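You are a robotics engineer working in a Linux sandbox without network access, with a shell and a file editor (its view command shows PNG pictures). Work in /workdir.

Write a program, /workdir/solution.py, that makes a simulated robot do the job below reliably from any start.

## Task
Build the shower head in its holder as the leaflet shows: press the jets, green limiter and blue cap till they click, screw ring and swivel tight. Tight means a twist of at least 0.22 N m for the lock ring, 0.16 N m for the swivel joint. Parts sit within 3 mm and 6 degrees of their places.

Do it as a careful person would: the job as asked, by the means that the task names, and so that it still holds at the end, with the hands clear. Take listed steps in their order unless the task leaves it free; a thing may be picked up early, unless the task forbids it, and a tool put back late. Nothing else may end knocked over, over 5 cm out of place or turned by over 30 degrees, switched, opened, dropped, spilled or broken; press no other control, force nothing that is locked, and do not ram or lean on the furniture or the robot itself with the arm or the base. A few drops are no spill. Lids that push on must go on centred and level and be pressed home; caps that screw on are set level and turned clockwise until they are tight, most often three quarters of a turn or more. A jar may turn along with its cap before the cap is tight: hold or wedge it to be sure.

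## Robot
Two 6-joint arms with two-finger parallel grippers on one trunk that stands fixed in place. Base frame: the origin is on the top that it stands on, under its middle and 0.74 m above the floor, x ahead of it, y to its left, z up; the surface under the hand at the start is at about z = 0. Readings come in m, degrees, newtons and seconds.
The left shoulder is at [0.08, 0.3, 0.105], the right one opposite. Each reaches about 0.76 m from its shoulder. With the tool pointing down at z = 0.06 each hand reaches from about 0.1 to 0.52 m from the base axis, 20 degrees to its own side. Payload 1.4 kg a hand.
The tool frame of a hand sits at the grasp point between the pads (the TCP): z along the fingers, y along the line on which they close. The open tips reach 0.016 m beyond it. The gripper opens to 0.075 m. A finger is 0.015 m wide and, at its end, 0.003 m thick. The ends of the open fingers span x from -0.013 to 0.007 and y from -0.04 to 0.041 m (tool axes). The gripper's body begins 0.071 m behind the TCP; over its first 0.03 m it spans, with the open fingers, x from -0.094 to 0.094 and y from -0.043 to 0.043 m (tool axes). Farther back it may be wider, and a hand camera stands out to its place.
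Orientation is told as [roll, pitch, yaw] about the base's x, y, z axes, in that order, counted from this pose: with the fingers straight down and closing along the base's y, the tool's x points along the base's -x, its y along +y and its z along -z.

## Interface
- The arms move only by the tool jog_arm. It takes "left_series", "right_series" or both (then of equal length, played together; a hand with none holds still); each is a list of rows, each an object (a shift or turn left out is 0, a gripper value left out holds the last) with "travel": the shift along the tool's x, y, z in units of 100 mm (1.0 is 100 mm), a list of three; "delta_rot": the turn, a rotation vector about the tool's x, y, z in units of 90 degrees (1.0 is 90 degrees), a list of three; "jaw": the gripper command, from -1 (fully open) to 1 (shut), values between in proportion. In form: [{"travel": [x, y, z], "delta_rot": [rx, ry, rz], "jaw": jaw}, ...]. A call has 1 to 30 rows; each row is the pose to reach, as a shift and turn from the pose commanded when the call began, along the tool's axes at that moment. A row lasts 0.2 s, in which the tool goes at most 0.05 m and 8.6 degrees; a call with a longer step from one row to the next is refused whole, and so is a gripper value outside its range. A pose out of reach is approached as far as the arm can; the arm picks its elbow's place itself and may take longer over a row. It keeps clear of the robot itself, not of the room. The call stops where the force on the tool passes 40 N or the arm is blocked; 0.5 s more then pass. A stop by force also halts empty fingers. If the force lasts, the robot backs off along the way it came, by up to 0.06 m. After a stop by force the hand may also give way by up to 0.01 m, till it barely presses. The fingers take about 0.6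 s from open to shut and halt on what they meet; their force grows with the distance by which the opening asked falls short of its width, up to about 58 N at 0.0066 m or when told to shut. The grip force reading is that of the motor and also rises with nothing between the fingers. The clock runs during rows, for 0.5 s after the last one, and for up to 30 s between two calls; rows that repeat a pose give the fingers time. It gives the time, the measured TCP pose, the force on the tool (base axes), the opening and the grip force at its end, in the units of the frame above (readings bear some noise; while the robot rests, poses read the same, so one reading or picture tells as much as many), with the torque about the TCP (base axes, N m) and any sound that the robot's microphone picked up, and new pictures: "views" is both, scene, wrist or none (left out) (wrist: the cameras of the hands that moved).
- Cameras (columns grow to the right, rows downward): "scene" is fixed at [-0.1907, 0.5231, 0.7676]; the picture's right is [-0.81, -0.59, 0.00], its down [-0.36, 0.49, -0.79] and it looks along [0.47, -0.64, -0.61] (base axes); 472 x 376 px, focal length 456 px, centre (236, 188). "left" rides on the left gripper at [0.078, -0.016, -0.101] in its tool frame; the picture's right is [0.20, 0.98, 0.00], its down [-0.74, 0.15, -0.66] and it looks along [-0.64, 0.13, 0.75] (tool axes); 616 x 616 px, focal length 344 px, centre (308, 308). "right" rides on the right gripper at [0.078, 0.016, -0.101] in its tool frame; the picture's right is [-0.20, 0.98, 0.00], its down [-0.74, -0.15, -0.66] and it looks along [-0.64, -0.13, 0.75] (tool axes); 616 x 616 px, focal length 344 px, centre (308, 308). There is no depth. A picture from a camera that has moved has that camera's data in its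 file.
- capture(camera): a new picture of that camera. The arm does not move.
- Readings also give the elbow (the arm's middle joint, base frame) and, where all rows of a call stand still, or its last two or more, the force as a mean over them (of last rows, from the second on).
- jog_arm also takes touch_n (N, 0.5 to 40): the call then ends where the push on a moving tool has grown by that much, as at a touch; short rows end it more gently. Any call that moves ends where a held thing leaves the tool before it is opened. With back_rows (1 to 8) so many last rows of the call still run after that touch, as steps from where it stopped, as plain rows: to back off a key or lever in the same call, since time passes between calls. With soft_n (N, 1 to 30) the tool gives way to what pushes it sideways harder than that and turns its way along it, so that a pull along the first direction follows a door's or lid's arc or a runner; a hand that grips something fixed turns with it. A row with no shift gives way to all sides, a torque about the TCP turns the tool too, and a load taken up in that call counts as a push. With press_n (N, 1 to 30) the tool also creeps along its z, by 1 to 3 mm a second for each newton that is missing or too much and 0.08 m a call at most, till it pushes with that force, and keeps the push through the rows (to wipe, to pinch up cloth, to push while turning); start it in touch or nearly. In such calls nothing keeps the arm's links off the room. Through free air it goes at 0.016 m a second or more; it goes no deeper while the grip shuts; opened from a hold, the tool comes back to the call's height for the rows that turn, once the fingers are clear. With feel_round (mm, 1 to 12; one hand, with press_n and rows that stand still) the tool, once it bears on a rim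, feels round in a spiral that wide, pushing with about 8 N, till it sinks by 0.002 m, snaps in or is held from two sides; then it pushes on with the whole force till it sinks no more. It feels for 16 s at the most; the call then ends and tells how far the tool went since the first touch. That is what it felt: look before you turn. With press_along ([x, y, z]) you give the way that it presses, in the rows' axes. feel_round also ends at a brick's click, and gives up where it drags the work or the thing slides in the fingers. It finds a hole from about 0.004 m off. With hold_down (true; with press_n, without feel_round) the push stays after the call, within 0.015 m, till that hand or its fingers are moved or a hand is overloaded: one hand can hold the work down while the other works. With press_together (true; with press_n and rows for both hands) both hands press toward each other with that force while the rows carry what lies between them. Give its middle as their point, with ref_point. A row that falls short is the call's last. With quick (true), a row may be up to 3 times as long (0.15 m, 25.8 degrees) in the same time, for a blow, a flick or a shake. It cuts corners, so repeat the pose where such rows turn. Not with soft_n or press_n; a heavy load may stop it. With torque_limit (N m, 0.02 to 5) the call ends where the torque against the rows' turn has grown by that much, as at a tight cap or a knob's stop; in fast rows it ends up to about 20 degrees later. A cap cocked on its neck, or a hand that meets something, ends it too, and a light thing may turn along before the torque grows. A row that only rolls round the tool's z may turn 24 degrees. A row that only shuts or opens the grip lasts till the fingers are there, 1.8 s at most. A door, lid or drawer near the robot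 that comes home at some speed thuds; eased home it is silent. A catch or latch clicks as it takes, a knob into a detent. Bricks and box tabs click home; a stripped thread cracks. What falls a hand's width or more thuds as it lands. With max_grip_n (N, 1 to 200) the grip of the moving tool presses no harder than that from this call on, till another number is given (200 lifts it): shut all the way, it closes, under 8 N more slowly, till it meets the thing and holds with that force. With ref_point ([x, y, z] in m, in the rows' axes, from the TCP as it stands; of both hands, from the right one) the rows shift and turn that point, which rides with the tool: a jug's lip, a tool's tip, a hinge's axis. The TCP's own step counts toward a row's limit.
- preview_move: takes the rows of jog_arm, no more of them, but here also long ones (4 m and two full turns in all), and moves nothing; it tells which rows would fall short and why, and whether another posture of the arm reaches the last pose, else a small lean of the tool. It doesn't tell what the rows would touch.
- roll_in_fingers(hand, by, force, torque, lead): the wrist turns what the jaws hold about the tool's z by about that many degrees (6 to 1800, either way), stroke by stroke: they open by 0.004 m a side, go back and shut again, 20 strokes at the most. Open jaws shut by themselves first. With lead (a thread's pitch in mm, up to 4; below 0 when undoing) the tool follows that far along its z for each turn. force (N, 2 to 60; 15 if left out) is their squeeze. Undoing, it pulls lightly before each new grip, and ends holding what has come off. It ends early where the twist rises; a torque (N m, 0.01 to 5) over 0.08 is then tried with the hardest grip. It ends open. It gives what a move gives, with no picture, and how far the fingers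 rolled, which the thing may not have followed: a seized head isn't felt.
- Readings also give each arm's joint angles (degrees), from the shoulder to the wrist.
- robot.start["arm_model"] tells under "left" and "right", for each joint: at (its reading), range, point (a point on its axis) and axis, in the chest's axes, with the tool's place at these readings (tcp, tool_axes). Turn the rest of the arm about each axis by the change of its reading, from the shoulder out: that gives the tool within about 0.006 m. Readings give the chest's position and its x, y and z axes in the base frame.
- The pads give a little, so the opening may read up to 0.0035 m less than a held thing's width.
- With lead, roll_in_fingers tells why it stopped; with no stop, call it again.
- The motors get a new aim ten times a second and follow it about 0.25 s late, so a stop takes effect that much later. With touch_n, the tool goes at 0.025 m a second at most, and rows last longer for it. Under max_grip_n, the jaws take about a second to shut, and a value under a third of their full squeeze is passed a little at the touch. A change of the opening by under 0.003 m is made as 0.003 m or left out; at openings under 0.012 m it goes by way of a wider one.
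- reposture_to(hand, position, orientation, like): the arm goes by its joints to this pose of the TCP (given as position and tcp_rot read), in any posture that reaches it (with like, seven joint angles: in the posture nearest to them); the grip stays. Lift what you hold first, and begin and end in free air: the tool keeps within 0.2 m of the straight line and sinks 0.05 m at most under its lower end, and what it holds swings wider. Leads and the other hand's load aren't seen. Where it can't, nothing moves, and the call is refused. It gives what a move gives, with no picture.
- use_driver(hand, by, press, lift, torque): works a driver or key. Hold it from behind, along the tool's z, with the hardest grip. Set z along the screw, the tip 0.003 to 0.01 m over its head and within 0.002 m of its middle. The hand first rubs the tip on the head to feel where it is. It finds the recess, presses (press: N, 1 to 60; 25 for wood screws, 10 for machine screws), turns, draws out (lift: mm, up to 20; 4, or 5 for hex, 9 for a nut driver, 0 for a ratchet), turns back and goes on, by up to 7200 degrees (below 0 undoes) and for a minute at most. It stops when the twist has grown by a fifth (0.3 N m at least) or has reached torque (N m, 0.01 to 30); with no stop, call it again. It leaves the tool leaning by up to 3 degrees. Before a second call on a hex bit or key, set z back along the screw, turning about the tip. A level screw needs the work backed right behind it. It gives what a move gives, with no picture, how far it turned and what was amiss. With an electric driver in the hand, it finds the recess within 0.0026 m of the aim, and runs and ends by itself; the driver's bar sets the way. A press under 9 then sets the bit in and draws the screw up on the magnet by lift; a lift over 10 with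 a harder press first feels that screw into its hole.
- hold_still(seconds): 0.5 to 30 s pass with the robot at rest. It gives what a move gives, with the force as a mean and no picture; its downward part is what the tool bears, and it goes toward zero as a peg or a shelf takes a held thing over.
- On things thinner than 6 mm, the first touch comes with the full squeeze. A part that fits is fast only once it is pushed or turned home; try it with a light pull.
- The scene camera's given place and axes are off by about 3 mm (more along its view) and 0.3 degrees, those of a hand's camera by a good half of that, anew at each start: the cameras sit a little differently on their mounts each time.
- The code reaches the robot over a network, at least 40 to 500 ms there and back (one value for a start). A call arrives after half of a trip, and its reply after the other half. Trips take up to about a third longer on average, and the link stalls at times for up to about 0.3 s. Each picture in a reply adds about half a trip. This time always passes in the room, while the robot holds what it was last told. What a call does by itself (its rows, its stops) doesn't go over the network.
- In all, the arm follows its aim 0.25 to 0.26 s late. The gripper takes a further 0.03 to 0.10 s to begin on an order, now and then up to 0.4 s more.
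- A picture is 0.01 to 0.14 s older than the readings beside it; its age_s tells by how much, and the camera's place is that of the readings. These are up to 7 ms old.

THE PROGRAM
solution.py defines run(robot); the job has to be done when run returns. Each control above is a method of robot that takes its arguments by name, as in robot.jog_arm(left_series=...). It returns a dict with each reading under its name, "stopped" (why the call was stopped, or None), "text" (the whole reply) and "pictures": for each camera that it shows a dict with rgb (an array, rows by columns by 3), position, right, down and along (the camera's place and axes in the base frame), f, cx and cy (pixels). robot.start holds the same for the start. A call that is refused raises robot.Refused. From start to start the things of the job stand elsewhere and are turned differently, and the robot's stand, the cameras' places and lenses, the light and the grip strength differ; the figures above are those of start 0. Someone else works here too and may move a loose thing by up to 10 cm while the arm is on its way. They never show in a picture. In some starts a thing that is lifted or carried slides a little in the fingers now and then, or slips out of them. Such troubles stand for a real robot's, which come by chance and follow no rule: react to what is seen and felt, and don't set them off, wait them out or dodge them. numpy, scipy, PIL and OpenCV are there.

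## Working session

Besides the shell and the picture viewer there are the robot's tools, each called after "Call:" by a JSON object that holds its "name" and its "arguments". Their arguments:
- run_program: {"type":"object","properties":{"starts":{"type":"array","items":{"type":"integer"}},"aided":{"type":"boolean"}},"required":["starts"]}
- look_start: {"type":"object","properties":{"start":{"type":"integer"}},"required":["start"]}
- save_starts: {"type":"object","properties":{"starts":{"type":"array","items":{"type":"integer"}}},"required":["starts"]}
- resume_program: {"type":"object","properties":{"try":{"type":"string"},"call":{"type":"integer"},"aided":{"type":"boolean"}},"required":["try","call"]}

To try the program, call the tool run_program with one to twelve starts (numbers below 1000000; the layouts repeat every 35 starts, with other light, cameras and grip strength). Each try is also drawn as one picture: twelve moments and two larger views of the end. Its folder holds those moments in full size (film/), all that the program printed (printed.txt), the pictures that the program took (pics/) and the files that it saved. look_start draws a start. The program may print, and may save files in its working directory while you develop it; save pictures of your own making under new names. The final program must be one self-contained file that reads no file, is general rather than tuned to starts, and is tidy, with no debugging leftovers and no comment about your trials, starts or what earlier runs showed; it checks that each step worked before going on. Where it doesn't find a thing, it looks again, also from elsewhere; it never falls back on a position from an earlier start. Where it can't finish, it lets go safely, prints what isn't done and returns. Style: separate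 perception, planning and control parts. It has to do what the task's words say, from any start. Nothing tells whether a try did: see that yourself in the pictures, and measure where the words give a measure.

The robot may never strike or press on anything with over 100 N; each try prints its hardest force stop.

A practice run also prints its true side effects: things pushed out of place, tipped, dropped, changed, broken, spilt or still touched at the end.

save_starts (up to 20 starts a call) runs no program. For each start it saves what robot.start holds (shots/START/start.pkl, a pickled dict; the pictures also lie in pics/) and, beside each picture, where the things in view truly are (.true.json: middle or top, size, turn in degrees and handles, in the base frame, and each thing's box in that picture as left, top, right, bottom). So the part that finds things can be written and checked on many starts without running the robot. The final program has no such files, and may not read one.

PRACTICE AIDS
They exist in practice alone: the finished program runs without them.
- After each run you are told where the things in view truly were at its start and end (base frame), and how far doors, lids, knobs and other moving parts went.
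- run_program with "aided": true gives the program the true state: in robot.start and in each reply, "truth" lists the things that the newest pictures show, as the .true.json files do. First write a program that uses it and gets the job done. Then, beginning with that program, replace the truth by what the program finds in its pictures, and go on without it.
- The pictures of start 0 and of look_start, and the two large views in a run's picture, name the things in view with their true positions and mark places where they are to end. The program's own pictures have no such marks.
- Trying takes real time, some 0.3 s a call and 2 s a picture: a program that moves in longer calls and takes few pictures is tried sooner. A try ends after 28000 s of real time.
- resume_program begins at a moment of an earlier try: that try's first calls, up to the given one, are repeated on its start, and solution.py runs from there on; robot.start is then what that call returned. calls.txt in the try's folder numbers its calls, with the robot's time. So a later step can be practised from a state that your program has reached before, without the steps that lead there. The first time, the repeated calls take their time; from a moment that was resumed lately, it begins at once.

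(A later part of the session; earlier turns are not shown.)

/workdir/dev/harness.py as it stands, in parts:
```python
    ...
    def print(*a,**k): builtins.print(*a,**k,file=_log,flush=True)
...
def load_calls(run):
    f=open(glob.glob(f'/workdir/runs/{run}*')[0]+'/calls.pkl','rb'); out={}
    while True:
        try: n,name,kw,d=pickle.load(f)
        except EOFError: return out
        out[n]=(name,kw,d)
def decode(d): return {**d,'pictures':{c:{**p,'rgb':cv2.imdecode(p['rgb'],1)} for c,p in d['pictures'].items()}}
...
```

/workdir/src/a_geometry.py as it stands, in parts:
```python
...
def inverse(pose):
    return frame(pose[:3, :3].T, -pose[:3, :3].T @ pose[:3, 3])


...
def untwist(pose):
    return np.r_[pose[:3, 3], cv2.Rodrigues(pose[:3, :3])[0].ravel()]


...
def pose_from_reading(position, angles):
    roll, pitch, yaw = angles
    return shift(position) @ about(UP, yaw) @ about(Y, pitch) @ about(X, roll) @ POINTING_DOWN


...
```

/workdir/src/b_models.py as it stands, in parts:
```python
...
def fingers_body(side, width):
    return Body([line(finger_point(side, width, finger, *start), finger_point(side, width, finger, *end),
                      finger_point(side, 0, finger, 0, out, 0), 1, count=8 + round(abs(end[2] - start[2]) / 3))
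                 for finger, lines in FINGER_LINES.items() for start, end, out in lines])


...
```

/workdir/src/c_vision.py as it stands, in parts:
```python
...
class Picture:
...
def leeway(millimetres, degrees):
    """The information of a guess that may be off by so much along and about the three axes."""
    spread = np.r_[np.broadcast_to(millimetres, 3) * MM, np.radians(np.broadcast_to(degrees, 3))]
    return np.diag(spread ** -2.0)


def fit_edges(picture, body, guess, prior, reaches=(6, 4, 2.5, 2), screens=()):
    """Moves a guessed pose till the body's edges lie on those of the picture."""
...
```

```bash
cd /workdir; cat src/f_space.py src/h_arm.py dev/lib.py dev/harness.py; cat solution.py
```

```text
# =============================================================================
# Planning: free space and routes through it
# =============================================================================

def row_of_balls(start, end, radius, count):
    return np.c_[np.linspace(start, end, count), np.full(count, radius)]


FINGER_BALLS = np.vstack([
    row_of_balls((4, 1.5, 14.5), (4, 5.5, -10), 2, 5), row_of_balls((-4.5, 1.5, 14.5), (-27, 2, -10), 2, 6),
    row_of_balls((3, 8, -17), (2, 22, -52), 4, 5), row_of_balls((-32, 3, -18), (-86, 10, -68), 4, 9),
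    row_of_balls((-12, 5, -20), (-40, 14, -58), 6, 4), row_of_balls((0, 20, -66), (-84, 20, -70), 8, 5)])
PALM_BALLS = np.vstack([
    *(row_of_balls((x, -34, -81), (x, 34, -81), 12, 4) for x in (-6, -31, -57, -83)),
    row_of_balls((-44, 0, -105), (-44, 0, -165), 36, 3), row_of_balls((0, 4, -122), (62, 13, -114), 9, 4),
    [(84, 16, -108, 17)]])


def arm_balls(calibration, joints, width, load=None):
    """Balls (x, y, z, radius) that fill a hand, what it holds and its arm beyond the shoulder."""
    side = "right" if calibration.linkage.sign > 0 else "left"
    parts = [PALM_BALLS * (1, calibration.linkage.sign, 1, 1) * MM]
    parts += [(FINGER_BALLS + (0, width / MM / 2, 0, 0)) * (1, finger, 1, 1) * MM for finger in (1, -1)]
    hand = np.vstack(parts if load is None else [*parts, load])
    points, axes, tool = calibration.linkage.chain(joints + calibration.errors(joints))
    hand[:, :3] = carry(tool @ calibration.tool, hand[:, :3])
    _, shoulder, elbow, knuckle, centre, _ = points
    motor = centre - axes[4] * calibration.linkage.sign * 0.05
    links = [row_of_balls(shoulder + (elbow - shoulder) * 0.4, elbow, 0.05, 4), row_of_balls(elbow, knuckle, 0.05, 6),
             [(*motor, 0.042)]]
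    balls = np.vstack([hand, *links])
    balls[:, :3] = carry(calibration.stand, balls[:, :3])
    return balls


class Space:
    """What an arm has to keep clear of: the table, convex solids, and balls."""

    def __init__(self, things, balls):
        normals, limits = [UP[None]], [np.zeros(1)]
        for solids, pose in things:
            for own_normals, own_limits in solids:
                normals.append(own_normals @ pose[:3, :3].T)
                limits.append(own_limits + normals[-1] @ pose[:3, 3])
        self.firsts = np.cumsum([0] + [len(each) for each in limits[:-1]])
        self.normals, self.limits, self.balls = np.vstack(normals), np.concatenate(limits), balls

    def gaps(self, balls):
        """The least distance from these balls to the table, and to everything else."""
        heights = self.normals @ balls[:, :3].T - self.limits[:, None]
        to_solids = (np.maximum.reduceat(heights, self.firsts) - balls[:, 3]).min(1)
        squares = (balls[:, :3] ** 2).sum(1)[:, None] + (self.balls[:, :3] ** 2).sum(1)
        apart = np.sqrt(np.abs(squares - 2 * balls[:, :3] @ self.balls[:, :3].T)) - balls[:, 3:] - self.balls[:, 3]
        return to_solids[0], min(to_solids[1:].min(initial=1), apart.min(initial=1))


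class Router:
    """Finds routes in joint space for one arm with a given opening and load."""

    REACH = np.array([0.45, 0.45, 0.4, 0.25, 0.18, 0.12]) * math.pi / 180

    def __init__(self, calibration, space, width, load=None):
        self.calibration, self.space, self.width, self.load = calibration, space, width, load
        self.random = np.random.default_rng(0)

    def gaps(self, joints):
        return self.space.gaps(arm_balls(self.calibration, joints, self.width, self.load))

    def gap(self, joints):
        return min(self.gaps(joints))

    def span(self, one, other):
        return np.linalg.norm((other - one) * self.REACH, axis=-1)

    def route(self, start, goal, margin):
        """Joint positions from start to goal; the margin narrows toward an end that is tighter."""
        ends = [(joints, self.gap(joints) - 1 * MM) for joints in (start, goal)]

        def spare(joints):
            return self.gap(joints) - min(margin, *(gap + 0.15 * self.span(end, joints) for end, gap in ends))

        def free(one, other):
            done, whole = 0.0, self.span(one, other)
            while done < whole:
                left = spare(one + (other - one) * done / whole)
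                if left < 0:
                    return False
                done += max(left * 0.7, 6 * MM)
            return True

        if free(start, goal):
            return [goal]
        trees = [[[start]], [[goal]]]
        low, high = Linkage.LOW + (5, 30, 30, 60, 30, 5), Linkage.HIGH - (5, 30, 25, 3, 30, 5)
        for attempt in range(900):
            near = start + (goal - start) * self.random.uniform()
            spread = np.array([8, 14, 14, 14, 8, 12]) * (0.5 + attempt / 60)
            via = np.clip(near + self.random.normal(size=6) * np.minimum(spread, 50), low, high)
            if spare(via) < 0:
                continue
            joins = []
            for tree in trees:
                nearest = sorted(tree, key=lambda branch: len(branch) * 0.04 + self.span(branch[-1], via))[:2]
                joins.append(next((branch for branch in nearest if free(branch[-1], via)), None))
                if joins[-1]:
                    tree.append(joins[-1] + [via])
            if all(joins):
                return self.shortened(joins[0] + [via] + joins[1][::-1], free)[1:]
        raise Trouble("no free route for the arm")

    @staticmethod
    def shortened(points, free):
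        for share, index in itertools.product((1, 0.5, 0.5, 0.3), range(1, len(points) - 1)):
            before, point, after = points[index - 1:index + 2]
            moved = point + ((before + after) / 2 - point) * share
            if free(before, moved) and free(moved, after):
                points[index] = moved
        return points
# =============================================================================
# Control: one arm
# =============================================================================

OPEN = 0.075


class Arm:
    """Moves an arm by its true pose, making up for the friction and play of its joints."""

    PLAY = np.array([0.17, 0.05, 0.03, 0.04, 0.07, 0.05])
    LAG = np.array([0.3, 0.7, 0.65, 0.5, 0.45, 0.45])

    def __init__(self, robot, side):
        self.robot, self.side, self.linkage = robot, side, Linkage(side)
        self.opening, self.lag = OPEN, np.array([self.LAG, -self.LAG])
        told = pose_from_reading(robot.start[f"{side}_position"], robot.start[f"{side}_tcp_rot"])
        self.aim = self.linkage.solve(told)
        self.note(robot.start)
        self.told_mount = inverse(told) @ Picture(robot.start["pictures"][side]).told
        self.calibration = Calibration(self.linkage, self.told_mount)

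    def note(self, reply):
        side, self.reply = self.side, reply
        reading = self.linkage.solve(pose_from_reading(reply[f"{side}_position"], reply[f"{side}_tcp_rot"]))
        self.reading = np.delete(reply[f"{side}_joint angles"], 2) if reading is None else reading
        self.joints = self.reading - self.PLAY * np.clip((self.aim - self.reading) / (0.55 * self.LAG), -1, 1)
        self.width = reply[f"{side}_width"]

    @property
    def pose(self):
        return self.calibration.pose(self.joints)

    def picture(self):
        """What the hand's camera shows now."""
        if self.side not in (self.reply.get("pictures") or {}):
            self.reply = {**self.reply, "pictures": self.robot.capture(camera=self.side)["pictures"]}
        picture = Picture(self.reply["pictures"][self.side])
        cover_gripper(picture, self.side, self.width, self.calibration.mount)
        picture.joints, picture.pose = self.joints, self.calibration.camera(self.joints)
        return picture

    def send(self, aims, look=False, **options):
        """Plays joint aims as rows; True if all of them ran."""
        for first in range(0, len(aims), 30):
            batch, back = aims[first:first + 30], inverse(self.linkage.pose(self.aim))
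            steps = [untwist(back @ self.linkage.pose(aim)) for aim in batch]
            rows = [{"travel": (step[:3] * 10).tolist(), "delta_rot": (step[3:] * 2 / math.pi).tolist(),
                     "jaw": 1 - 2 * self.opening / OPEN} for step in steps]
            views = "wrist" if look and first + 30 >= len(aims) else "none"
            reply = self.robot.jog_arm(**{f"{self.side}_series": rows}, views=views, **options)
            self.aim = batch[-1]
            self.note(reply)
            if reply["stopped"]:
                self.aim = self.reading
                return False
            if "out of reach" in reply["text"]:
                self.take_aim()
                return False
        return True

    def take_aim(self):
        """Makes the robot's aim known again; the hand must be in free air."""
        self.aim = np.clip(self.reading, Linkage.LOW + 0.5, Linkage.HIGH - 0.5)
        position, orientation = reading_from_pose(self.linkage.pose(self.aim))
        self.note(self.robot.reposture_to(hand=self.side, position=position, orientation=orientation))

    def aims_for(self, goals):
        """Aims that lead each joint's goal by what it trails when it moves that way."""
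        aims, aim, at = [], self.aim, self.joints
        for goal in goals:
            moving = np.abs(goal - at) > 0.06
            lead = np.where(goal > at, self.lag[0] + self.PLAY, self.lag[1] - self.PLAY)
            aim, at = np.where(moving, goal + lead, aim), np.where(moving, goal, at)
            aims.append(np.clip(aim, Linkage.LOW + 0.2, Linkage.HIGH - 0.2))
        return aims

    def paced(self, aims, stride):
        """The aims with others between them, so that no row is longer than the stride or turns too far."""
        rows = []
        for one, other in zip([self.aim, *aims], aims):
            count = 1
            while True:
                stops = np.linspace(one, other, count + 1)
                poses = [self.linkage.pose(stop) for stop in stops]
                steps = [untwist(inverse(a) @ b) for a, b in zip(poses, poses[1:])]
                excess = max(max(length(step[:3]) / stride, length(step[3:]) / 0.14) for step in steps)
                if excess <= 1:
                    break
                count = max(count + 1, int(count * excess))
            rows += list(stops[1:])
        return rows

    def follow(self, goals, stride=0.035, look=False, rest=0, **options):
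        """Passes through joint goals."""
        before = self.joints if len(goals) < 2 else goals[-2]
        rows = self.paced(self.aims_for(goals), stride)
        return self.send(rows + rows[-1:] * max(rest, int(look)), look, **options)

    def line_to(self, pose, spacing=0.008):
        """Joint goals along the straight line to a true pose."""
        start = self.pose
        step = untwist(inverse(start) @ pose)
        count = 1 + int(max(length(step[:3]) / spacing, length(step[3:]) / 0.1))
        goals = [self.calibration.solve(between(start, pose, (index + 1) / count)) for index in range(count)]
        if min(map(self.linkage.room, goals)) < -1:
            raise Trouble("a pose is out of reach")
        return goals

    def grip(self, opening, force=200, look=False):
        self.opening = opening
        return self.send([self.aim] * 2, look, max_grip_n=force)
"""dev loader: executes the source files into one namespace"""
import glob,pickle,sys,os,time,json
for _f in sorted(glob.glob('/workdir/src/*.py')): exec(compile(open(_f).read(),_f,'exec'))
np.set_printoptions(suppress=True,linewidth=200,precision=2)
def draw(pic,items,sc=3,crop='auto',gamma=0.7,text=None,pad=12):
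    im=cv2.resize((255*pic.rgb[:,:,::-1]**gamma).astype(np.uint8),None,fx=sc,fy=sc,interpolation=cv2.INTER_CUBIC); U=[]
    for it in items:
        t=Trace(pic,*it)
        if not t.count: continue
        off,cl=t.offsets(2); U.append(t.pixels)
        for uv,o,c in zip(t.pixels,off,cl):
            cv2.circle(im,tuple(np.rint(((uv+.5)*sc-.5)*4).astype(int)),5,(0,255,0) if abs(o)<.7 and c>.3 else (0,0,255),-1,cv2.LINE_AA,2)
    if isinstance(crop,str) and U:
        u=np.vstack(U); lo=np.maximum(u.min(0)-pad,0)*sc; hi=(u.max(0)+pad)*sc; im=im[int(lo[1]):int(hi[1]),int(lo[0]):int(hi[0])]
    elif crop is not None and not isinstance(crop,str): im=im[int(crop[1]*sc):int(crop[3]*sc),int(crop[0]*sc):int(crop[2]*sc)]
    im=np.ascontiguousarray(im[::-1,::-1] if pic.size[0]==616 else im)
    if text: cv2.putText(im,text,(4,18),0,0.6,(0,255,255),2)
    return im
def tile(ims,cols,size=None,name='a',texts=None):
    if size: ims=[cv2.resize(i,None,fx=size/max(i.shape[:2]),fy=size/max(i.shape[:2]),interpolation=cv2.INTER_AREA) for i in ims]
    if texts:
        for i,t in zip(ims,texts): cv2.putText(i,str(t),(4,14),0,0.5,(0,255,255),1,cv2.LINE_AA)
    H=max(i.shape[0] for i in ims);W=max(i.shape[1] for i in ims)
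    ims=[np.pad(i,((0,H-i.shape[0]),(0,W-i.shape[1]),(0,0))) for i in ims]
    while len(ims)%cols: ims.append(ims[0]*0)
    cv2.imwrite(f'/workdir/tmp/{name}.png',np.vstack([np.hstack(ims[i:i+cols]) for i in range(0,len(ims),cols)]))
def bundle(make,dims,free,obs,rounds=4,reach=2.5,dsd=1.0):
    """obs: list of (picture, pose, prior, screens); dims in mm"""
    dims=dict(dims); poses=[o[1] for o in obs]
    for it in range(rounds):
        body=make(dims); pert=[make({**dims,k:dims[k]+1e-4}) for k in free]; D=[]
        for (pic,T0,Pr,scr),T in zip(obs,poses):
            t=Trace(pic,body,T,scr); off,cl=t.offsets(reach); J=t.jacobian(); eye=inverse(T)[:3,3]; n=len(body.outline(eye).points); cols=[]
            for b in pert:
                P=b.outline(eye).points
                cols.append(((P[t.index]-t.own)*J[:,:3]).sum(1)/1e-4 if len(P)==n else np.zeros(t.count))
            D.append((off,cl,J,np.stack(cols,1),Pr,untwist(inverse(T0)@T)))
        xs=[np.zeros(6) for _ in obs]; d=np.zeros(len(free))
        for s in np.geomspace(reach*.7,.45,7):
            A=np.eye(len(free))/dsd**2; g=np.zeros(len(free)); keep=[]
            for (off,cl,J,Jd,Pr,e),x in zip(D,xs):
                r=off-J@x-Jd@d; w=cl/(1+(r/s)**2)**2
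                Hi=np.linalg.inv(J.T@(J*w[:,None])+Pr); B=J.T@(Jd*w[:,None]); gp=J.T@(w*off)-Pr@e
                A+=Jd.T@(Jd*w[:,None])-B.T@Hi@B; g+=Jd.T@(w*off)-B.T@Hi@gp; keep.append((Hi,B,gp))
            d=np.linalg.solve(A,g); xs=[Hi@(gp-B@d) for Hi,B,gp in keep]
        for k,dd in zip(free,d): dims[k]=float(dims[k]+dd)
        poses=[T@twist(x) for T,x in zip(poses,xs)]
    return dims,poses,dict(zip(free,np.sqrt(np.diag(np.linalg.inv(A))).round(2).tolist()))
exec(open('/workdir/dev/lib.py').read())
_log=open('log.txt','w') if '/runs/' in os.getcwd() else None
if _log:
    import builtins
    def print(*a,**k): builtins.print(*a,**k,file=_log,flush=True)
class Rec:
    """records every call"""
    def __init__(s,robot,first=0):
        s._r=robot; s.start=robot.start; s.Refused=robot.Refused; s.n=first; s.truth={}; s.f=open('calls.pkl','wb'); s.keep('start',{},robot.start)
    def keep(s,name,kw,r):
        d=dict(r); d['pictures']={c:{**p,'rgb':cv2.imencode('.png',p['rgb'],[cv2.IMWRITE_PNG_COMPRESSION,1])[1]} for c,p in (r.get('pictures') or {}).items()}
        pickle.dump((s.n,name,kw,d),s.f); s.f.flush(); s.last=r
    def __getattr__(s,name):
        def call(**kw):
            s.n+=1; r=getattr(s._r,name)(**kw); s.keep(name,kw,r); return r
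        return call
def load_calls(run):
    f=open(glob.glob(f'/workdir/runs/{run}*')[0]+'/calls.pkl','rb'); out={}
    while True:
        try: n,name,kw,d=pickle.load(f)
        except EOFError: return out
        out[n]=(name,kw,d)
def decode(d): return {**d,'pictures':{c:{**p,'rgb':cv2.imdecode(p['rgb'],1)} for c,p in d['pictures'].items()}}
def extra(r): return ' | '.join(l for l in r['text'].split('\n') if not l.startswith(('left_','right_','chest','clock','right joints allow','left joints allow')))
def save_arm(arm,name,**more):
    cal=arm.calibration
    pickle.dump(dict(n=arm.robot.n,arm={k:v for k,v in vars(arm).items() if k not in('robot','linkage','calibration','reply')},cal=(cal.mount,cal.views,cal.values,cal.covariance),more=more),open(f'/workdir/tmp/{name}.pkl','wb'))
    print('saved',name,'at call',arm.robot.n)
def load_arm(robot,name):
    d=pickle.load(open(f'/workdir/tmp/{name}.pkl','rb')); arm=Arm.__new__(Arm); vars(arm).update(d['arm']); arm.robot=Rec(robot,d['n']); arm.linkage=Linkage(arm.side)
    arm.calibration=Calibration(arm.linkage,d['cal'][0]); arm.calibration.views=d['cal'][1]; arm.calibration.adopt(*d['cal'][2:]); arm.note(robot.start)
    return arm,d['more']
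def truth_space(truth,skip=()):
    things=[]
    for i,t in enumerate(truth):
        if i in skip: continue
        c=t['centre']; P=shift((c[0],c[1],0))@about(UP,t['yaw']); s=np.array(t['size'])*1000
        if t['name']=='leaflet': things.append(([block(s[0]/2,s[1]/2,0,60),block(s[0]/2,s[1]/2-35,0,265)],P))
        elif 'plate' in t['name']: things.append((holder_body().solids,P@about(UP,90)))
        elif 'shell' in t['name']: things.append(([block(60,60,0,12),cone((60,12),(17,36),4),cone((18,30),(18,48),8)],P))
        elif 'swivel' in t['name']: things.append(([cone((30,0),(30,32),8)],P))
        else: things.append(([cone((s[0]/2,0),(s[0]/2,s[2]),12)],P))
    return Space(things,np.array([[0,0,.03,.06],[-.02,0,.15,.04],[.06,-.3,.04,.06],[.06,.3,.04,.06]]))
def travel(arm,space,pose,look=False,load=None,margin=.015):
    q=arm.calibration.solve(pose); r=Router(arm.calibration,space,arm.width,load).route(arm.joints,q,margin)
    return arm.follow(r,look=look)
def view_holder(arm,H,body,learn=True):
    p=arm.picture(); cal=arm.calibration; guess=inverse(p.pose)@H; sd=np.sqrt(np.diag(cal.doubt(p.joints,H))); span=min(50,3+2.5*max(sd[:3])*344/guess[2,3])
    m=max((fit_edges(p,body,slide_onto_edges(p,body,about(UP,a)@guess,span),leeway(10,4),(10,6,4,2.5,2) if span>12 else (4,2.5,2)) for a in((-3,0,3) if span>20 else (0,))),key=lambda m:m.quality)
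    if learn and m.quality>.6 and m.count>80: cal.learn(p.joints,m,H)
    return m,untwist(inverse(H)@p.pose@m.pose)*[1e3,1e3,1e3,57,57,57]
def status(arm,tag='',goal=None):
    r=arm.reply; h=arm.side; P=arm.pose
    e='' if goal is None else f'err {(P-goal)[:3,3]*1e3} {untwist(P@inverse(goal))[3:]*57.3}'
    print(f"#{arm.robot.n} {tag} {e or P[:3,3]*1e3} F {r[h+'_contact_force']} T {r[h+'_torque']} w {r[h+'_width']} g {r[h+'_grasp_force']} {extra(r)}")
KIND={'jet insert':JET,'water spreader':SPREADER,'back shell':SHELL,'lock ring':RING,'flow limiter':LIMITER,'swivel joint':SWIVEL,'grit filter':FILTER,'dust cap':CAP}
def grasp_of(kind,lean,tip=None):
    """part pose in the tool frame (part x along the hand's yaw)"""
    s=math.sin(math.radians(lean)); x0=4*s; low=max((5.5-x0)*s,-(6+x0)*s)
    tool=shift((0,0,(kind.tip_height if tip is None else tip)+low*MM))@hand_turn(0,lean)@shift((-x0*MM,0,-16*MM))
    return inverse(tool)
def settle(arm,pose,tol=.0005,n=4,look=False,point=(0,0,.016)):
    for i in range(n):
        e=length(carry(arm.pose,point)-carry(pose,point))
        if e<tol: break
        arm.follow([arm.calibration.solve(pose)])
    return i
def track(arm,kind,P,cov,span=0):
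    p=arm.picture(); g=inverse(p.pose)@P; cov=cov+np.linalg.inv(leeway(.5,.2)); g2=slide_onto_edges(p,kind.body,g,span) if span else g
    m=fit_edges(p,kind.body,g2,np.linalg.inv(cov),(4,2.5,2)); return p.pose@m.pose,np.linalg.inv(np.linalg.inv(cov)+m.information),m
def pick(arm,space,kind,c,yaw,lean,part_yaw=None,force=200,tip=None):
    P=shift((c[0],c[1],0))@about(UP,yaw if part_yaw is None else part_yaw); G=grasp_of(kind,lean,tip); cov=np.linalg.inv(leeway((8,8,2),(.5,.5,5)))
    goal=lambda up:shift(P[:3,3]+UP*up)@about(UP,yaw)@inverse(G)
    arm.opening=min(OPEN,kind.grip_width+.024)
    travel(arm,space,goal(.05),look=True); p=arm.picture()
    for t in arm.reply.get('truth',[]):
        if KIND.get(t['name']) is kind and length(np.array(t['centre'][:2])-c[:2])<.105 and length(np.array(t['centre'][:2])-c[:2])>.005 and kind is not JET: print('moved',t); return pick(arm,space,kind,t['centre'],yaw,lean,part_yaw,force,tip)
    P,cov,m=track(arm,kind,P,cov,14); print(' hover',P[:3,3]*1e3,round(m.quality,2),m.count)
    arm.follow(arm.line_to(goal(.015)),look=True); P,cov,m=track(arm,kind,P,cov); print(' near',P[:3,3]*1e3,round(m.quality,2),m.count)
    arm.follow(arm.line_to(goal(0),.004)); status(arm,'down',goal(0)); k=settle(arm,goal(0)); status(arm,f'settled {k}',goal(0))
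    P,cov,m=track(arm,kind,P,cov); print(' low',P[:3,3]*1e3,round(m.quality,2),m.count)
    held=inverse(arm.pose)@P; arm.grip(0,force); status(arm,'grip',goal(0)); arm.follow(arm.line_to(goal(.04)),look=True); status(arm,'lifted')
    h2=in_hand(arm,kind,held); return h2
def in_hand(arm,kind,held):
    p=arm.picture(); M=arm.calibration.mount; g=inverse(M)@held
    m=fit_edges(p,kind.body,slide_onto_edges(p,kind.body,g,6),leeway(1.5,2),(4,2.5,2)); h2=M@m.pose
    print(' held',held[:3,3]*1e3,held[:3,2]*57.3,'->',h2[:3,3]*1e3,h2[:3,2]*57.3,round(m.quality,2),m.count); return h2
def load_balls(kind,held):
    zs=np.linspace(0,kind.height,3)
    pts=[(r*math.cos(a),r*math.sin(a),z) for z in zs[:2] for r in(kind.radius*.6,kind.radius) for a in np.arange(8)*math.tau/8+math.pi/4]
    return np.c_[carry(held,pts),np.full(len(pts),.002)]
def joint_log(run,state,side='right'):
    C=load_calls(run); K=Linkage(side); aim=pickle.load(open(f'/workdir/tmp/{state}.pkl','rb'))['arm']['aim']; D={}
    for n,(name,kw,d) in C.items():
        if name=='jog_arm':
            r=kw[side+'_series'][-1]; aim=K.solve(K.pose(aim)@twist(np.r_[np.array(r['travel'])/10,np.array(r['delta_rot'])*math.pi/2]))
        if side+'_position' in d: D[n]=(aim,K.solve(pose_from_reading(d[side+'_position'],d[side+'_tcp_rot'])),np.r_[d[side+'_contact_force'],d[side+'_torque']])
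    return C,D
exec(open('/workdir/dev/harness.py').read())
def run(robot):
    arm,more=load_arm(robot,'cal18'); rec=arm.robot; truth=more['truth']; H=more['H']; space=truth_space(truth); body=holder_body()
    P=shift((.33,-.5,.08))@hand_turn(-30,15); travel(arm,space,P); q=arm.calibration.solve(P); D=[]
    def log(tag): D.append((tag,arm.aim.copy(),arm.reading.copy(),np.r_[arm.reply['right_contact_force'],arm.reply['right_torque']],arm.pose,arm.reply['clock']))
    for a in np.r_[np.arange(0,2,.125),np.arange(2,-2,-.125),np.arange(-2,1,.125),np.arange(1,-.5,-.125),np.arange(-.5,.5,.125)]:
        arm.send([q+a]); log('stair')
    arm.grip(0)
    for c,yaw,lean in(((.36,-.48),-30,15),((.2,-.48),20,10),((.43,-.5),-80,30)):
        P=shift((*c,0))@hand_turn(yaw,lean)@shift((0,0,-.016)); travel(arm,space,shift(UP*.03)@P); arm.follow(arm.line_to(shift(UP*.003)@P)); q=arm.calibration.solve(P)
        J=arm.linkage.jacobian(q,carry(arm.linkage.pose(q),(0,0,.016))); KP=np.array([80,80,80,10,10,10.])
        for F in([0,0,-2],[0,0,-5],[0,0,-10],[0,0,-15],[0,0,-20],[4,0,-20],[0,4,-20],[-4,0,-20],[0,-4,-20],[0,0,-28],[0,0,-10],[0,0,0]):
            ok=arm.send([q+np.degrees(J[:3].T@F/KP)]*2,look=F[2]in(-5,-28,0)); log('press'); status(arm,str(F),P)
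            if not ok: break
        arm.follow(arm.line_to(shift(UP*.03)@P))
    pickle.dump(D,open('/workdir/tmp/joint.pkl','wb'))
```

```bash
cd /workdir; ls runs; cat runs/009*/log.txt | head -40; ls runs/009*; cat > tmp/t1.py <<'E'
exec(open('/workdir/dev/harness.py').read())
C=load_calls('009')
st=decode(C[0][2]); side='right'
tp=pose_from_reading(st['right_position'],st['right_tcp_rot']); told=inverse(tp)@Picture(st['pictures'][side]).told
print(told)
d=pickle.load(open('tmp/cal18.pkl','rb')); print(d['cal'][0]); print(untwist(d['cal'][0]@inverse(told))*[1e3,1e3,1e3,57,57,57])
for n,(name,kw,r) in C.items():
    if side in r['pictures'] and 'right_width' in r:
        r=decode(r); p=Picture(r['pictures'][side]); w=r['right_width']
        m=fit_edges(p,fingers_body(side,w),inverse(told),leeway(2,.17),(14,10,6,4,2.5,2))
        print(n,name,w,round(m.quality,2),m.count,untwist(told@m.pose)*[1e3,1e3,1e3,57,57,57])
E
export OMP_NUM_THREADS=1 OPENBLAS_NUM_THREADS=1; python3 tmp/t1.py
```

```text
002_start1
004_start1
005_start1
006_start9
007_start0
007_start17
007_start33
008_start18
009_start18
010_start18
011_start18
012_start18
013_start18
014_start18
calls.pkl
calls.txt
film
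film.png
obs.pkl
pics
printed.txt
solution.py
[[-0.2  -0.74 -0.64  0.08]
 [ 0.98 -0.15 -0.13  0.02]
 [-0.   -0.66  0.75 -0.1 ]
 [ 0.    0.    0.    1.  ]]
[[-0.2  -0.74 -0.64  0.08]
 [ 0.98 -0.15 -0.13  0.02]
 [-0.   -0.66  0.75 -0.1 ]
 [ 0.    0.    0.    1.  ]]
[-0. -0.  0.  0.  0.  0.]
0 start 0.075 0.95 134 [-0.51 -1.71  3.48 -0.15  0.05  0.04]
2 jog_arm 0.075 0.93 134 [-0.51 -1.7   3.48 -0.15  0.05  0.04]
3 jog_arm 0.0549 0.94 134 [-0.37 -1.65  3.15 -0.21  0.04  0.07]
4 jog_arm 0.0401 0.95 134 [-0.56 -1.68  3.39 -0.28  0.05  0.04]
5 jog_arm 0.0251 0.87 134 [-0.25 -1.62  2.74 -0.29  0.01 -0.04]
7 jog_arm 0.0749 0.83 134 [-0.59 -1.76  3.58 -0.11  0.01  0.03]
8 jog_arm 0.0749 0.82 134 [-0.58 -1.74  3.57 -0.13  0.02  0.03]
9 jog_arm 0.0749 0.92 134 [-0.59 -1.74  3.58 -0.13  0.02  0.04]
10 jog_arm 0.0749 0.91 134 [-0.58 -1.72  3.54 -0.15  0.03  0.04]
11 jog_arm 0.0749 0.75 134 [-0.55 -1.71  3.5  -0.16  0.03  0.04]
12 jog_arm 0.0749 0.96 134 [-0.58 -1.71  3.44 -0.15 -0.    0.05]
13 jog_arm 0.0749 0.86 134 [-0.58 -1.71  3.5  -0.15  0.02  0.06]
14 jog_arm 0.0749 0.84 134 [-0.59 -1.73  3.46 -0.13  0.02  0.04]
15 jog_arm 0.0749 0.81 134 [-0.57 -1.74  3.36 -0.12  0.    0.04]
16 jog_arm 0.0749 0.88 134 [-0.59 -1.71  3.43 -0.12  0.03  0.07]
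17 jog_arm 0.0749 0.89 134 [-0.59 -1.73  3.6  -0.13  0.04  0.06]
18 jog_arm 0.0749 0.95 134 [-0.62 -1.72  3.48 -0.11 -0.01  0.06]
19 jog_arm 0.0749 0.91 134 [-0.6  -1.72  3.57 -0.14  0.05  0.05]
20 jog_arm 0.0749 0.95 134 [-0.6  -1.71  3.51 -0.13  0.03  0.06]
21 jog_arm 0.0749 0.96 134 [-0.61 -1.72  3.51 -0.13  0.01  0.06]
22 jog_arm 0.0749 0.95 134 [-0.61 -1.72  3.54 -0.14  0.03  0.06]
23 jog_arm 0.0749 0.93 134 [-0.61 -1.72  3.52 -0.14  0.02  0.06]
24 jog_arm 0.0749 0.96 134 [-0.6  -1.72  3.5  -0.14  0.02  0.05]
25 jog_arm 0.0749 0.98 134 [-0.59 -1.72  3.41 -0.14  0.01  0.06]
27 jog_arm 0.0749 0.91 134 [-0.59 -1.74  3.55 -0.11  0.03  0.04]
28 jog_arm 0.0749 0.95 134 [-0.58 -1.73  3.51 -0.1   0.03  0.05]
29 jog_arm 0.0749 0.91 134 [-0.59 -1.74  3.54 -0.11  0.02  0.04]
30 jog_arm 0.0749 0.95 134 [-0.57 -1.73  3.53 -0.13  0.03  0.04]
31 jog_arm 0.0749 0.93 134 [-0.59 -1.73  3.57 -0.13  0.05  0.06]
32 jog_arm 0.0749 0.93 134 [-0.61 -1.72  3.58 -0.13  0.04  0.06]
33 jog_arm 0.0749 0.91 134 [-0.61 -1.72  3.57 -0.13  0.05  0.07]
34 jog_arm 0.0749 0.94 134 [-0.58 -1.72  3.54 -0.15  0.03  0.05]
35 jog_arm 0.0749 0.95 134 [-0.59 -1.72  3.53 -0.14  0.03  0.05]
36 jog_arm 0.0749 0.84 134 [-0.57 -1.73  3.61 -0.14  0.05  0.04]
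37 jog_arm 0.0749 0.83 134 [-0.56 -1.73  3.38 -0.12  0.02  0.03]
38 jog_arm 0.0749 0.89 134 [-0.6  -1.72  3.54 -0.14  0.04  0.05]
39 jog_arm 0.0749 0.87 134 [-0.57 -1.72  3.5  -0.14  0.04  0.06]
40 jog_arm 0.0749 0.94 134 [-0.59 -1.71  3.44 -0.14  0.02  0.06]
41 jog_arm 0.0749 0.96 134 [-0.62 -1.71  3.44 -0.14  0.    0.05]
42 jog_arm 0.0749 0.94 134 [-0.61 -1.71  3.43 -0.14  0.01  0.05]
43 jog_arm 0.0749 0.96 134 [-0.6  -1.72  3.43 -0.14  0.01  0.05]
44 jog_arm 0.0749 0.95 134 [-0.6  -1.73  3.54 -0.14  0.04  0.05]
45 jog_arm 0.0749 0.88 134 [-0.6  -1.72  3.56 -0.13  0.01  0.05]
46 jog_arm 0.0749 0.76 134 [-0.59 -1.72  3.46 -0.14 -0.01  0.03]
47 jog_arm 0.0749 0.63 134 [-0.6  -1.71  3.49 -0.14  0.    0.04]
48 jog_arm 0.0749 0.93 134 [-0.58 -1.73  3.57 -0.13  0.04  0.04]
49 jog_arm 0.0749 0.94 134 [-0.58 -1.72  3.56 -0.14  0.04  0.05]
50 jog_arm 0.0749 0.72 134 [-0.61 -1.71  3.53 -0.15  0.01  0.04]
51 jog_arm 0.0749 0.84 134 [-0.6  -1.73  3.49 -0.13 -0.    0.06]
52 jog_arm 0.0749 0.85 134 [-0.59 -1.72  3.53 -0.14  0.03  0.06]
53 jog_arm 0.0749 0.85 134 [-0.61 -1.72  3.48 -0.11  0.02  0.05]
54 jog_arm 0.0749 0.94 134 [-0.57 -1.74  3.59 -0.12  0.05  0.05]
55 jog_arm 0.0749 0.95 134 [-0.57 -1.72  3.58 -0.13  0.03  0.04]
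56 jog_arm 0.0749 0.8 134 [-0.58 -1.72  3.58 -0.13  0.03  0.03]
57 jog_arm 0.0749 0.88 134 [-0.57 -1.72  3.59 -0.13  0.03  0.04]
58 jog_arm 0.0749 0.87 134 [-0.58 -1.73  3.6  -0.14  0.04  0.05]
59 jog_arm 0.0747 0.86 134 [-0.54 -1.74  3.62 -0.14  0.06  0.02]
60 jog_arm 0.0743 0.81 134 [-0.59 -1.74  3.64 -0.16  0.05  0.04]
61 jog_arm 0.0749 0.75 134 [-0.64 -1.75  3.67 -0.14  0.02  0.07]
62 jog_arm 0.0749 0.83 134 [-0.6  -1.73  3.61 -0.14  0.05  0.07]
63 jog_arm 0.0745 0.77 134 [-0.56 -1.76  3.49 -0.07 -0.02  0.04]
64 jog_arm 0.0749 0.83 134 [-0.57 -1.72  3.46 -0.11  0.    0.04]
65 jog_arm 0.0749 0.78 134 [-0.55 -1.74  3.48 -0.08 -0.    0.04]
66 jog_arm 0.075 0.78 134 [-0.52 -1.72  3.46 -0.09  0.01  0.05]
67 jog_arm 0.075 0.9 134 [-0.53 -1.73  3.6  -0.1   0.05  0.04]
68 jog_arm 0.0749 0.89 134 [-0.61 -1.75  3.74 -0.11  0.06  0.05]
69 jog_arm 0.0749 0.89 134 [-0.66 -1.75  3.74 -0.12  0.06  0.06]
70 jog_arm 0.0749 0.93 134 [-0.57 -1.73  3.62 -0.14  0.06  0.05]
71 jog_arm 0.0749 0.87 134 [-0.61 -1.76  3.77 -0.12  0.07  0.04]
72 jog_arm 0.0749 0.89 134 [-0.59 -1.73  3.56 -0.09  0.03  0.06]
73 jog_arm 0.0747 0.8 134 [-0.58 -1.76  3.58 -0.07  0.01  0.05]
74 jog_arm 0.0749 0.78 134 [-0.6  -1.74  3.63 -0.06  0.01  0.06]
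75 jog_arm 0.0749 0.89 134 [-0.56 -1.73  3.58 -0.1   0.05  0.06]
76 jog_arm 0.0743 0.89 134 [-0.45 -1.72  3.46 -0.11  0.05  0.04]
77 jog_arm 0.0749 0.75 134 [-0.59 -1.74  3.71 -0.12  0.05  0.05]
78 jog_arm 0.0749 0.86 134 [-0.57 -1.73  3.57 -0.15  0.04  0.05]
79 jog_arm 0.0745 0.76 134 [-0.46 -1.73  3.33 -0.13  0.03  0.03]
80 jog_arm 0.0749 0.87 134 [-0.47 -1.71  3.43 -0.15  0.04  0.05]
81 jog_arm 0.0749 0.89 134 [-0.59 -1.75  3.64 -0.1   0.02  0.05]
82 jog_arm 0.075 0.79 134 [-0.43 -1.7   3.31 -0.12  0.01  0.06]
83 jog_arm 0.0749 0.34 134 [-0.53 -1.75  3.46 -0.1   0.01  0.05]
84 jog_arm 0.0749 0.36 134 [-0.54 -1.77  3.49 -0.09  0.01  0.04]
85 jog_arm 0.0749 0.38 134 [-0.54 -1.77  3.49 -0.09  0.01  0.04]
86 jog_arm 0.0749 0.43 134 [-0.56 -1.75  3.55 -0.11  0.01  0.04]
87 jog_arm 0.0749 0.44 134 [-0.56 -1.74  3.55 -0.11  0.01  0.05]
88 jog_arm 0.0749 0.44 134 [-0.57 -1.74  3.56 -0.11  0.01  0.04]
89 jog_arm 0.0749 0.44 134 [-0.56 -1.74  3.54 -0.11  0.01  0.04]cat: 'runs/009*/log.txt': No such file or directory
```

```bash
cd /workdir; cat runs/009*/solution.py; echo ------; cat runs/012*/solution.py; echo -----; cat runs/013*/solution.py; cat runs/013*/log.txt | cut -c1-260
```

```text
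exec(open('/workdir/dev/harness.py').read())
def run(robot):
    rec=Rec(robot); arm=Arm(rec,'right'); rng=np.random.default_rng(0)
    seen={}
    for f in glob.glob(f'/workdir/shots/18/pics/*.true.json'):
        for t in json.load(open(f))['things']: seen[(t['name'],tuple(t['centre'][:2]))]=t
    truth=list(seen.values()); space=truth_space(truth)
    c=[t for t in truth if 'plate' in t['name']][0]['centre']; H=shift((c[0],c[1],0)); body=holder_body()
    arm.take_aim(); shots=[]
    for w in(.075,.055,.04,.025):
        arm.grip(w,look=True); shots.append((arm.picture(),arm.width))
    arm.grip(OPEN); arm.calibration.mount=measure_mount('right',shots,arm.told_mount)
    def views(c,N,zs,gap,off=(18,35)):
        out=[]; az=bearing(np.array(c)-arm.linkage.root); R=Router(arm.calibration,space,OPEN)
        for i in range(3000):
            yaw=az+rng.uniform(-90,90); lean=rng.uniform(-10,35); z=rng.uniform(*zs)
            back=(z+.1)*math.tan(math.radians(lean+rng.uniform(*off)))-.1
            P=shift(np.array([c[0],c[1],z])+about(UP,yaw)[:3,:3]@[-back,rng.uniform(-.01,.01),0])@hand_turn(yaw,lean)
            q=arm.calibration.solve(P)
            if arm.linkage.room(q)>3 and R.gap(q)>gap: out.append((yaw,P))
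            if len(out)>=N: break
        return [P for _,P in sorted(out,key=lambda a:a[0])]
    for P in views(c,10,(.12,.22),.04):
        travel(arm,space,P,look=True,margin=.03); m,e=view_holder(arm,H,body); print(rec.n,round(m.quality,2),m.count,e)
    save_arm(arm,'cal18',H=H,truth=truth); obs=[]; done=set()
    for t in truth:
        if t['name'] in done or 'plate' in t['name'] or 'leaf' in t['name']: continue
        done.add(t['name'])
        for P in views(t['centre'],9,(.025,.08),.012,(15,42)):
            try: travel(arm,space,P,look=True)
            except Trouble as e: print(e); continue
            p=arm.picture(); obs.append((t['name'],rec.n,p.joints,[u for u in arm.reply['truth']]))
            if arm.reply['stopped'] or extra(arm.reply): status(arm)
    pickle.dump(obs,open('obs.pkl','wb'))
------
exec(open('/workdir/dev/harness.py').read())
def run(robot):
    arm,more=load_arm(robot,'cal18'); rec=arm.robot; truth=more['truth']; H=more['H']; space=truth_space(truth); body=holder_body()
    held=pick(arm,space,JET,np.array([.34,-.027]),45,15)
    hole=H@shift((-.034,.034,.02)); yaw=10
    goal=lambda up:shift(hole[:3,3]+UP*up)@about(UP,yaw)@inverse(held)
    travel(arm,space,goal(.03),look=True,load=load_balls(JET,held),margin=.012)
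    m,e=view_holder(arm,H,body); print(round(m.quality,2),m.count,e); in_hand(arm,JET,held)
    arm.follow(arm.line_to(goal(.004),.004),look=True); status(arm,'above',goal(.004))
    m,e=view_holder(arm,H,body); print(round(m.quality,2),m.count,e); in_hand(arm,JET,held)
    k=settle(arm,goal(.003),.0003); status(arm,f'settled {k}',goal(.003))
    save_arm(arm,'jet18',H=H,truth=truth,held=held)
    for up in np.arange(0,-.0301,-.003):
        ok=arm.follow([arm.calibration.solve(goal(up))],look=up<-.029 or abs(up+.009)<1e-4); status(arm,f'{up*1e3:.0f}',goal(up)); print('    dq',arm.aim-arm.reading)
        if not ok: break
    arm.follow([arm.calibration.solve(goal(-.007))]); arm.grip(.04); arm.follow(arm.line_to(goal(.03)),look=True)
-----
exec(open('/workdir/dev/harness.py').read())
def run(robot):
    arm,more=load_arm(robot,'jet18'); rec=arm.robot; truth=more['truth']; H=more['H']; held=more['held']; space=truth_space(truth); body=holder_body()
    hole=H@shift((-.034,.034,.02)); yaw=10
    goal=lambda up:shift(hole[:3,3]+UP*up)@about(UP,yaw)@inverse(held)
    def tr(): print('   truth',[(t['centre'],t['tilt']) for t in arm.reply.get('truth',[]) if ('jet' in t['name'] or 'plate' in t['name']) and length(np.array(t['centre'][:2])-H[:2,3])<.07])
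    down=(arm.pose[:3,:3].T@-UP).tolist(); t0=arm.reply['clock']
    arm.send([arm.aim]*3,look=True,press_n=20,feel_round=4,press_along=down); status(arm,'feel',goal(0)); tr(); print(arm.reply['clock']-t0)
    arm.aim=arm.reading
    arm.grip(.04,look=True); status(arm,'open',goal(0)); tr(); arm.follow(arm.line_to(goal(.04)),look=True); status(arm,'up',goal(.04)); tr(); arm.take_aim()
    rng=np.random.default_rng(0); out=[]
    for i in range(14):
        P=shift((rng.uniform(.25,.4),rng.uniform(-.42,-.15),rng.uniform(.125,.14)))@hand_turn(rng.uniform(-40,40),rng.uniform(15,30)); q=arm.calibration.solve(P)
        arm.follow([q]); e0=arm.joints-q; mode=i%2
        amps=np.repeat(np.linspace(1.7,.3,7)*(-1)**np.arange(7),2) if mode else np.linspace(2.2,.3,12)*(-1)**np.arange(12)
        arm.send([q+a*(arm.LAG+arm.PLAY) for a in amps]+[q]); e1=arm.reading-q
        arm.send([q]*5); print(mode,'plain',e0,'dither',e1,'later',arm.reading-q)
#33 feel err [ 4.48  1.3  -2.44] [ 0.11 -2.91 -0.42] F [-2.6, -0.9, 8.7] T [-0.06, -0.07, 0.0] w 0.0253 g 56.7 the right tool went since the first touch: [-0.0002, 0.0001, -0.0004]
   truth [([0.33, -0.273, 0.03], 2), ([0.36, -0.308, 0.053], 0)]
17.599999999999994
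#34 open err [ 2.01  6.44 -6.51] [ 1.09 -2.03  0.3 ] F [-2.3, 2.5, 6.6] T [-0.21, -0.01, 0.02] w 0.0401 g 0.1 
   truth [([0.327, -0.274, 0.028], 22), ([0.36, -0.308, 0.053], 0)]
#35 up err [ -5.48   1.36 -11.65] [0.41 2.22 0.81] F [-1.2, 0.0, -0.7] T [-0.01, 0.01, -0.01] w 0.0403 g 0.1 
   truth [([0.325, -0.275, 0.024], 0), ([0.359, -0.309, 0.053], 0)]
0 plain [ 0.3  -0.21 -0.17  0.91 -2.13  0.04] dither [ 0.02  0.04 -0.04  0.36  0.01  0.01] later [-0.01  0.04 -0.04  0.35  0.   -0.01]
1 plain [ 0.29  0.07  0.32 -0.14 -0.07 -0.07] dither [-0.08  0.11  0.38 -0.06 -0.18 -0.17] later [-0.06  0.13  0.35 -0.06 -0.18 -0.15]
0 plain [-0.34 -0.07  0.15 -0.05 -0.24 -0.24] dither [-0.04  0.05  0.1   0.05 -0.16 -0.3 ] later [-0.04  0.05  0.12  0.03 -0.16 -0.3 ]
1 plain [-0.28 -0.48  0.35 -0.06 -0.35 -0.48] dither [-0.05 -0.01  0.17  0.24 -0.04  0.06] later [-0.06  0.01  0.15  0.23 -0.05  0.04]
```

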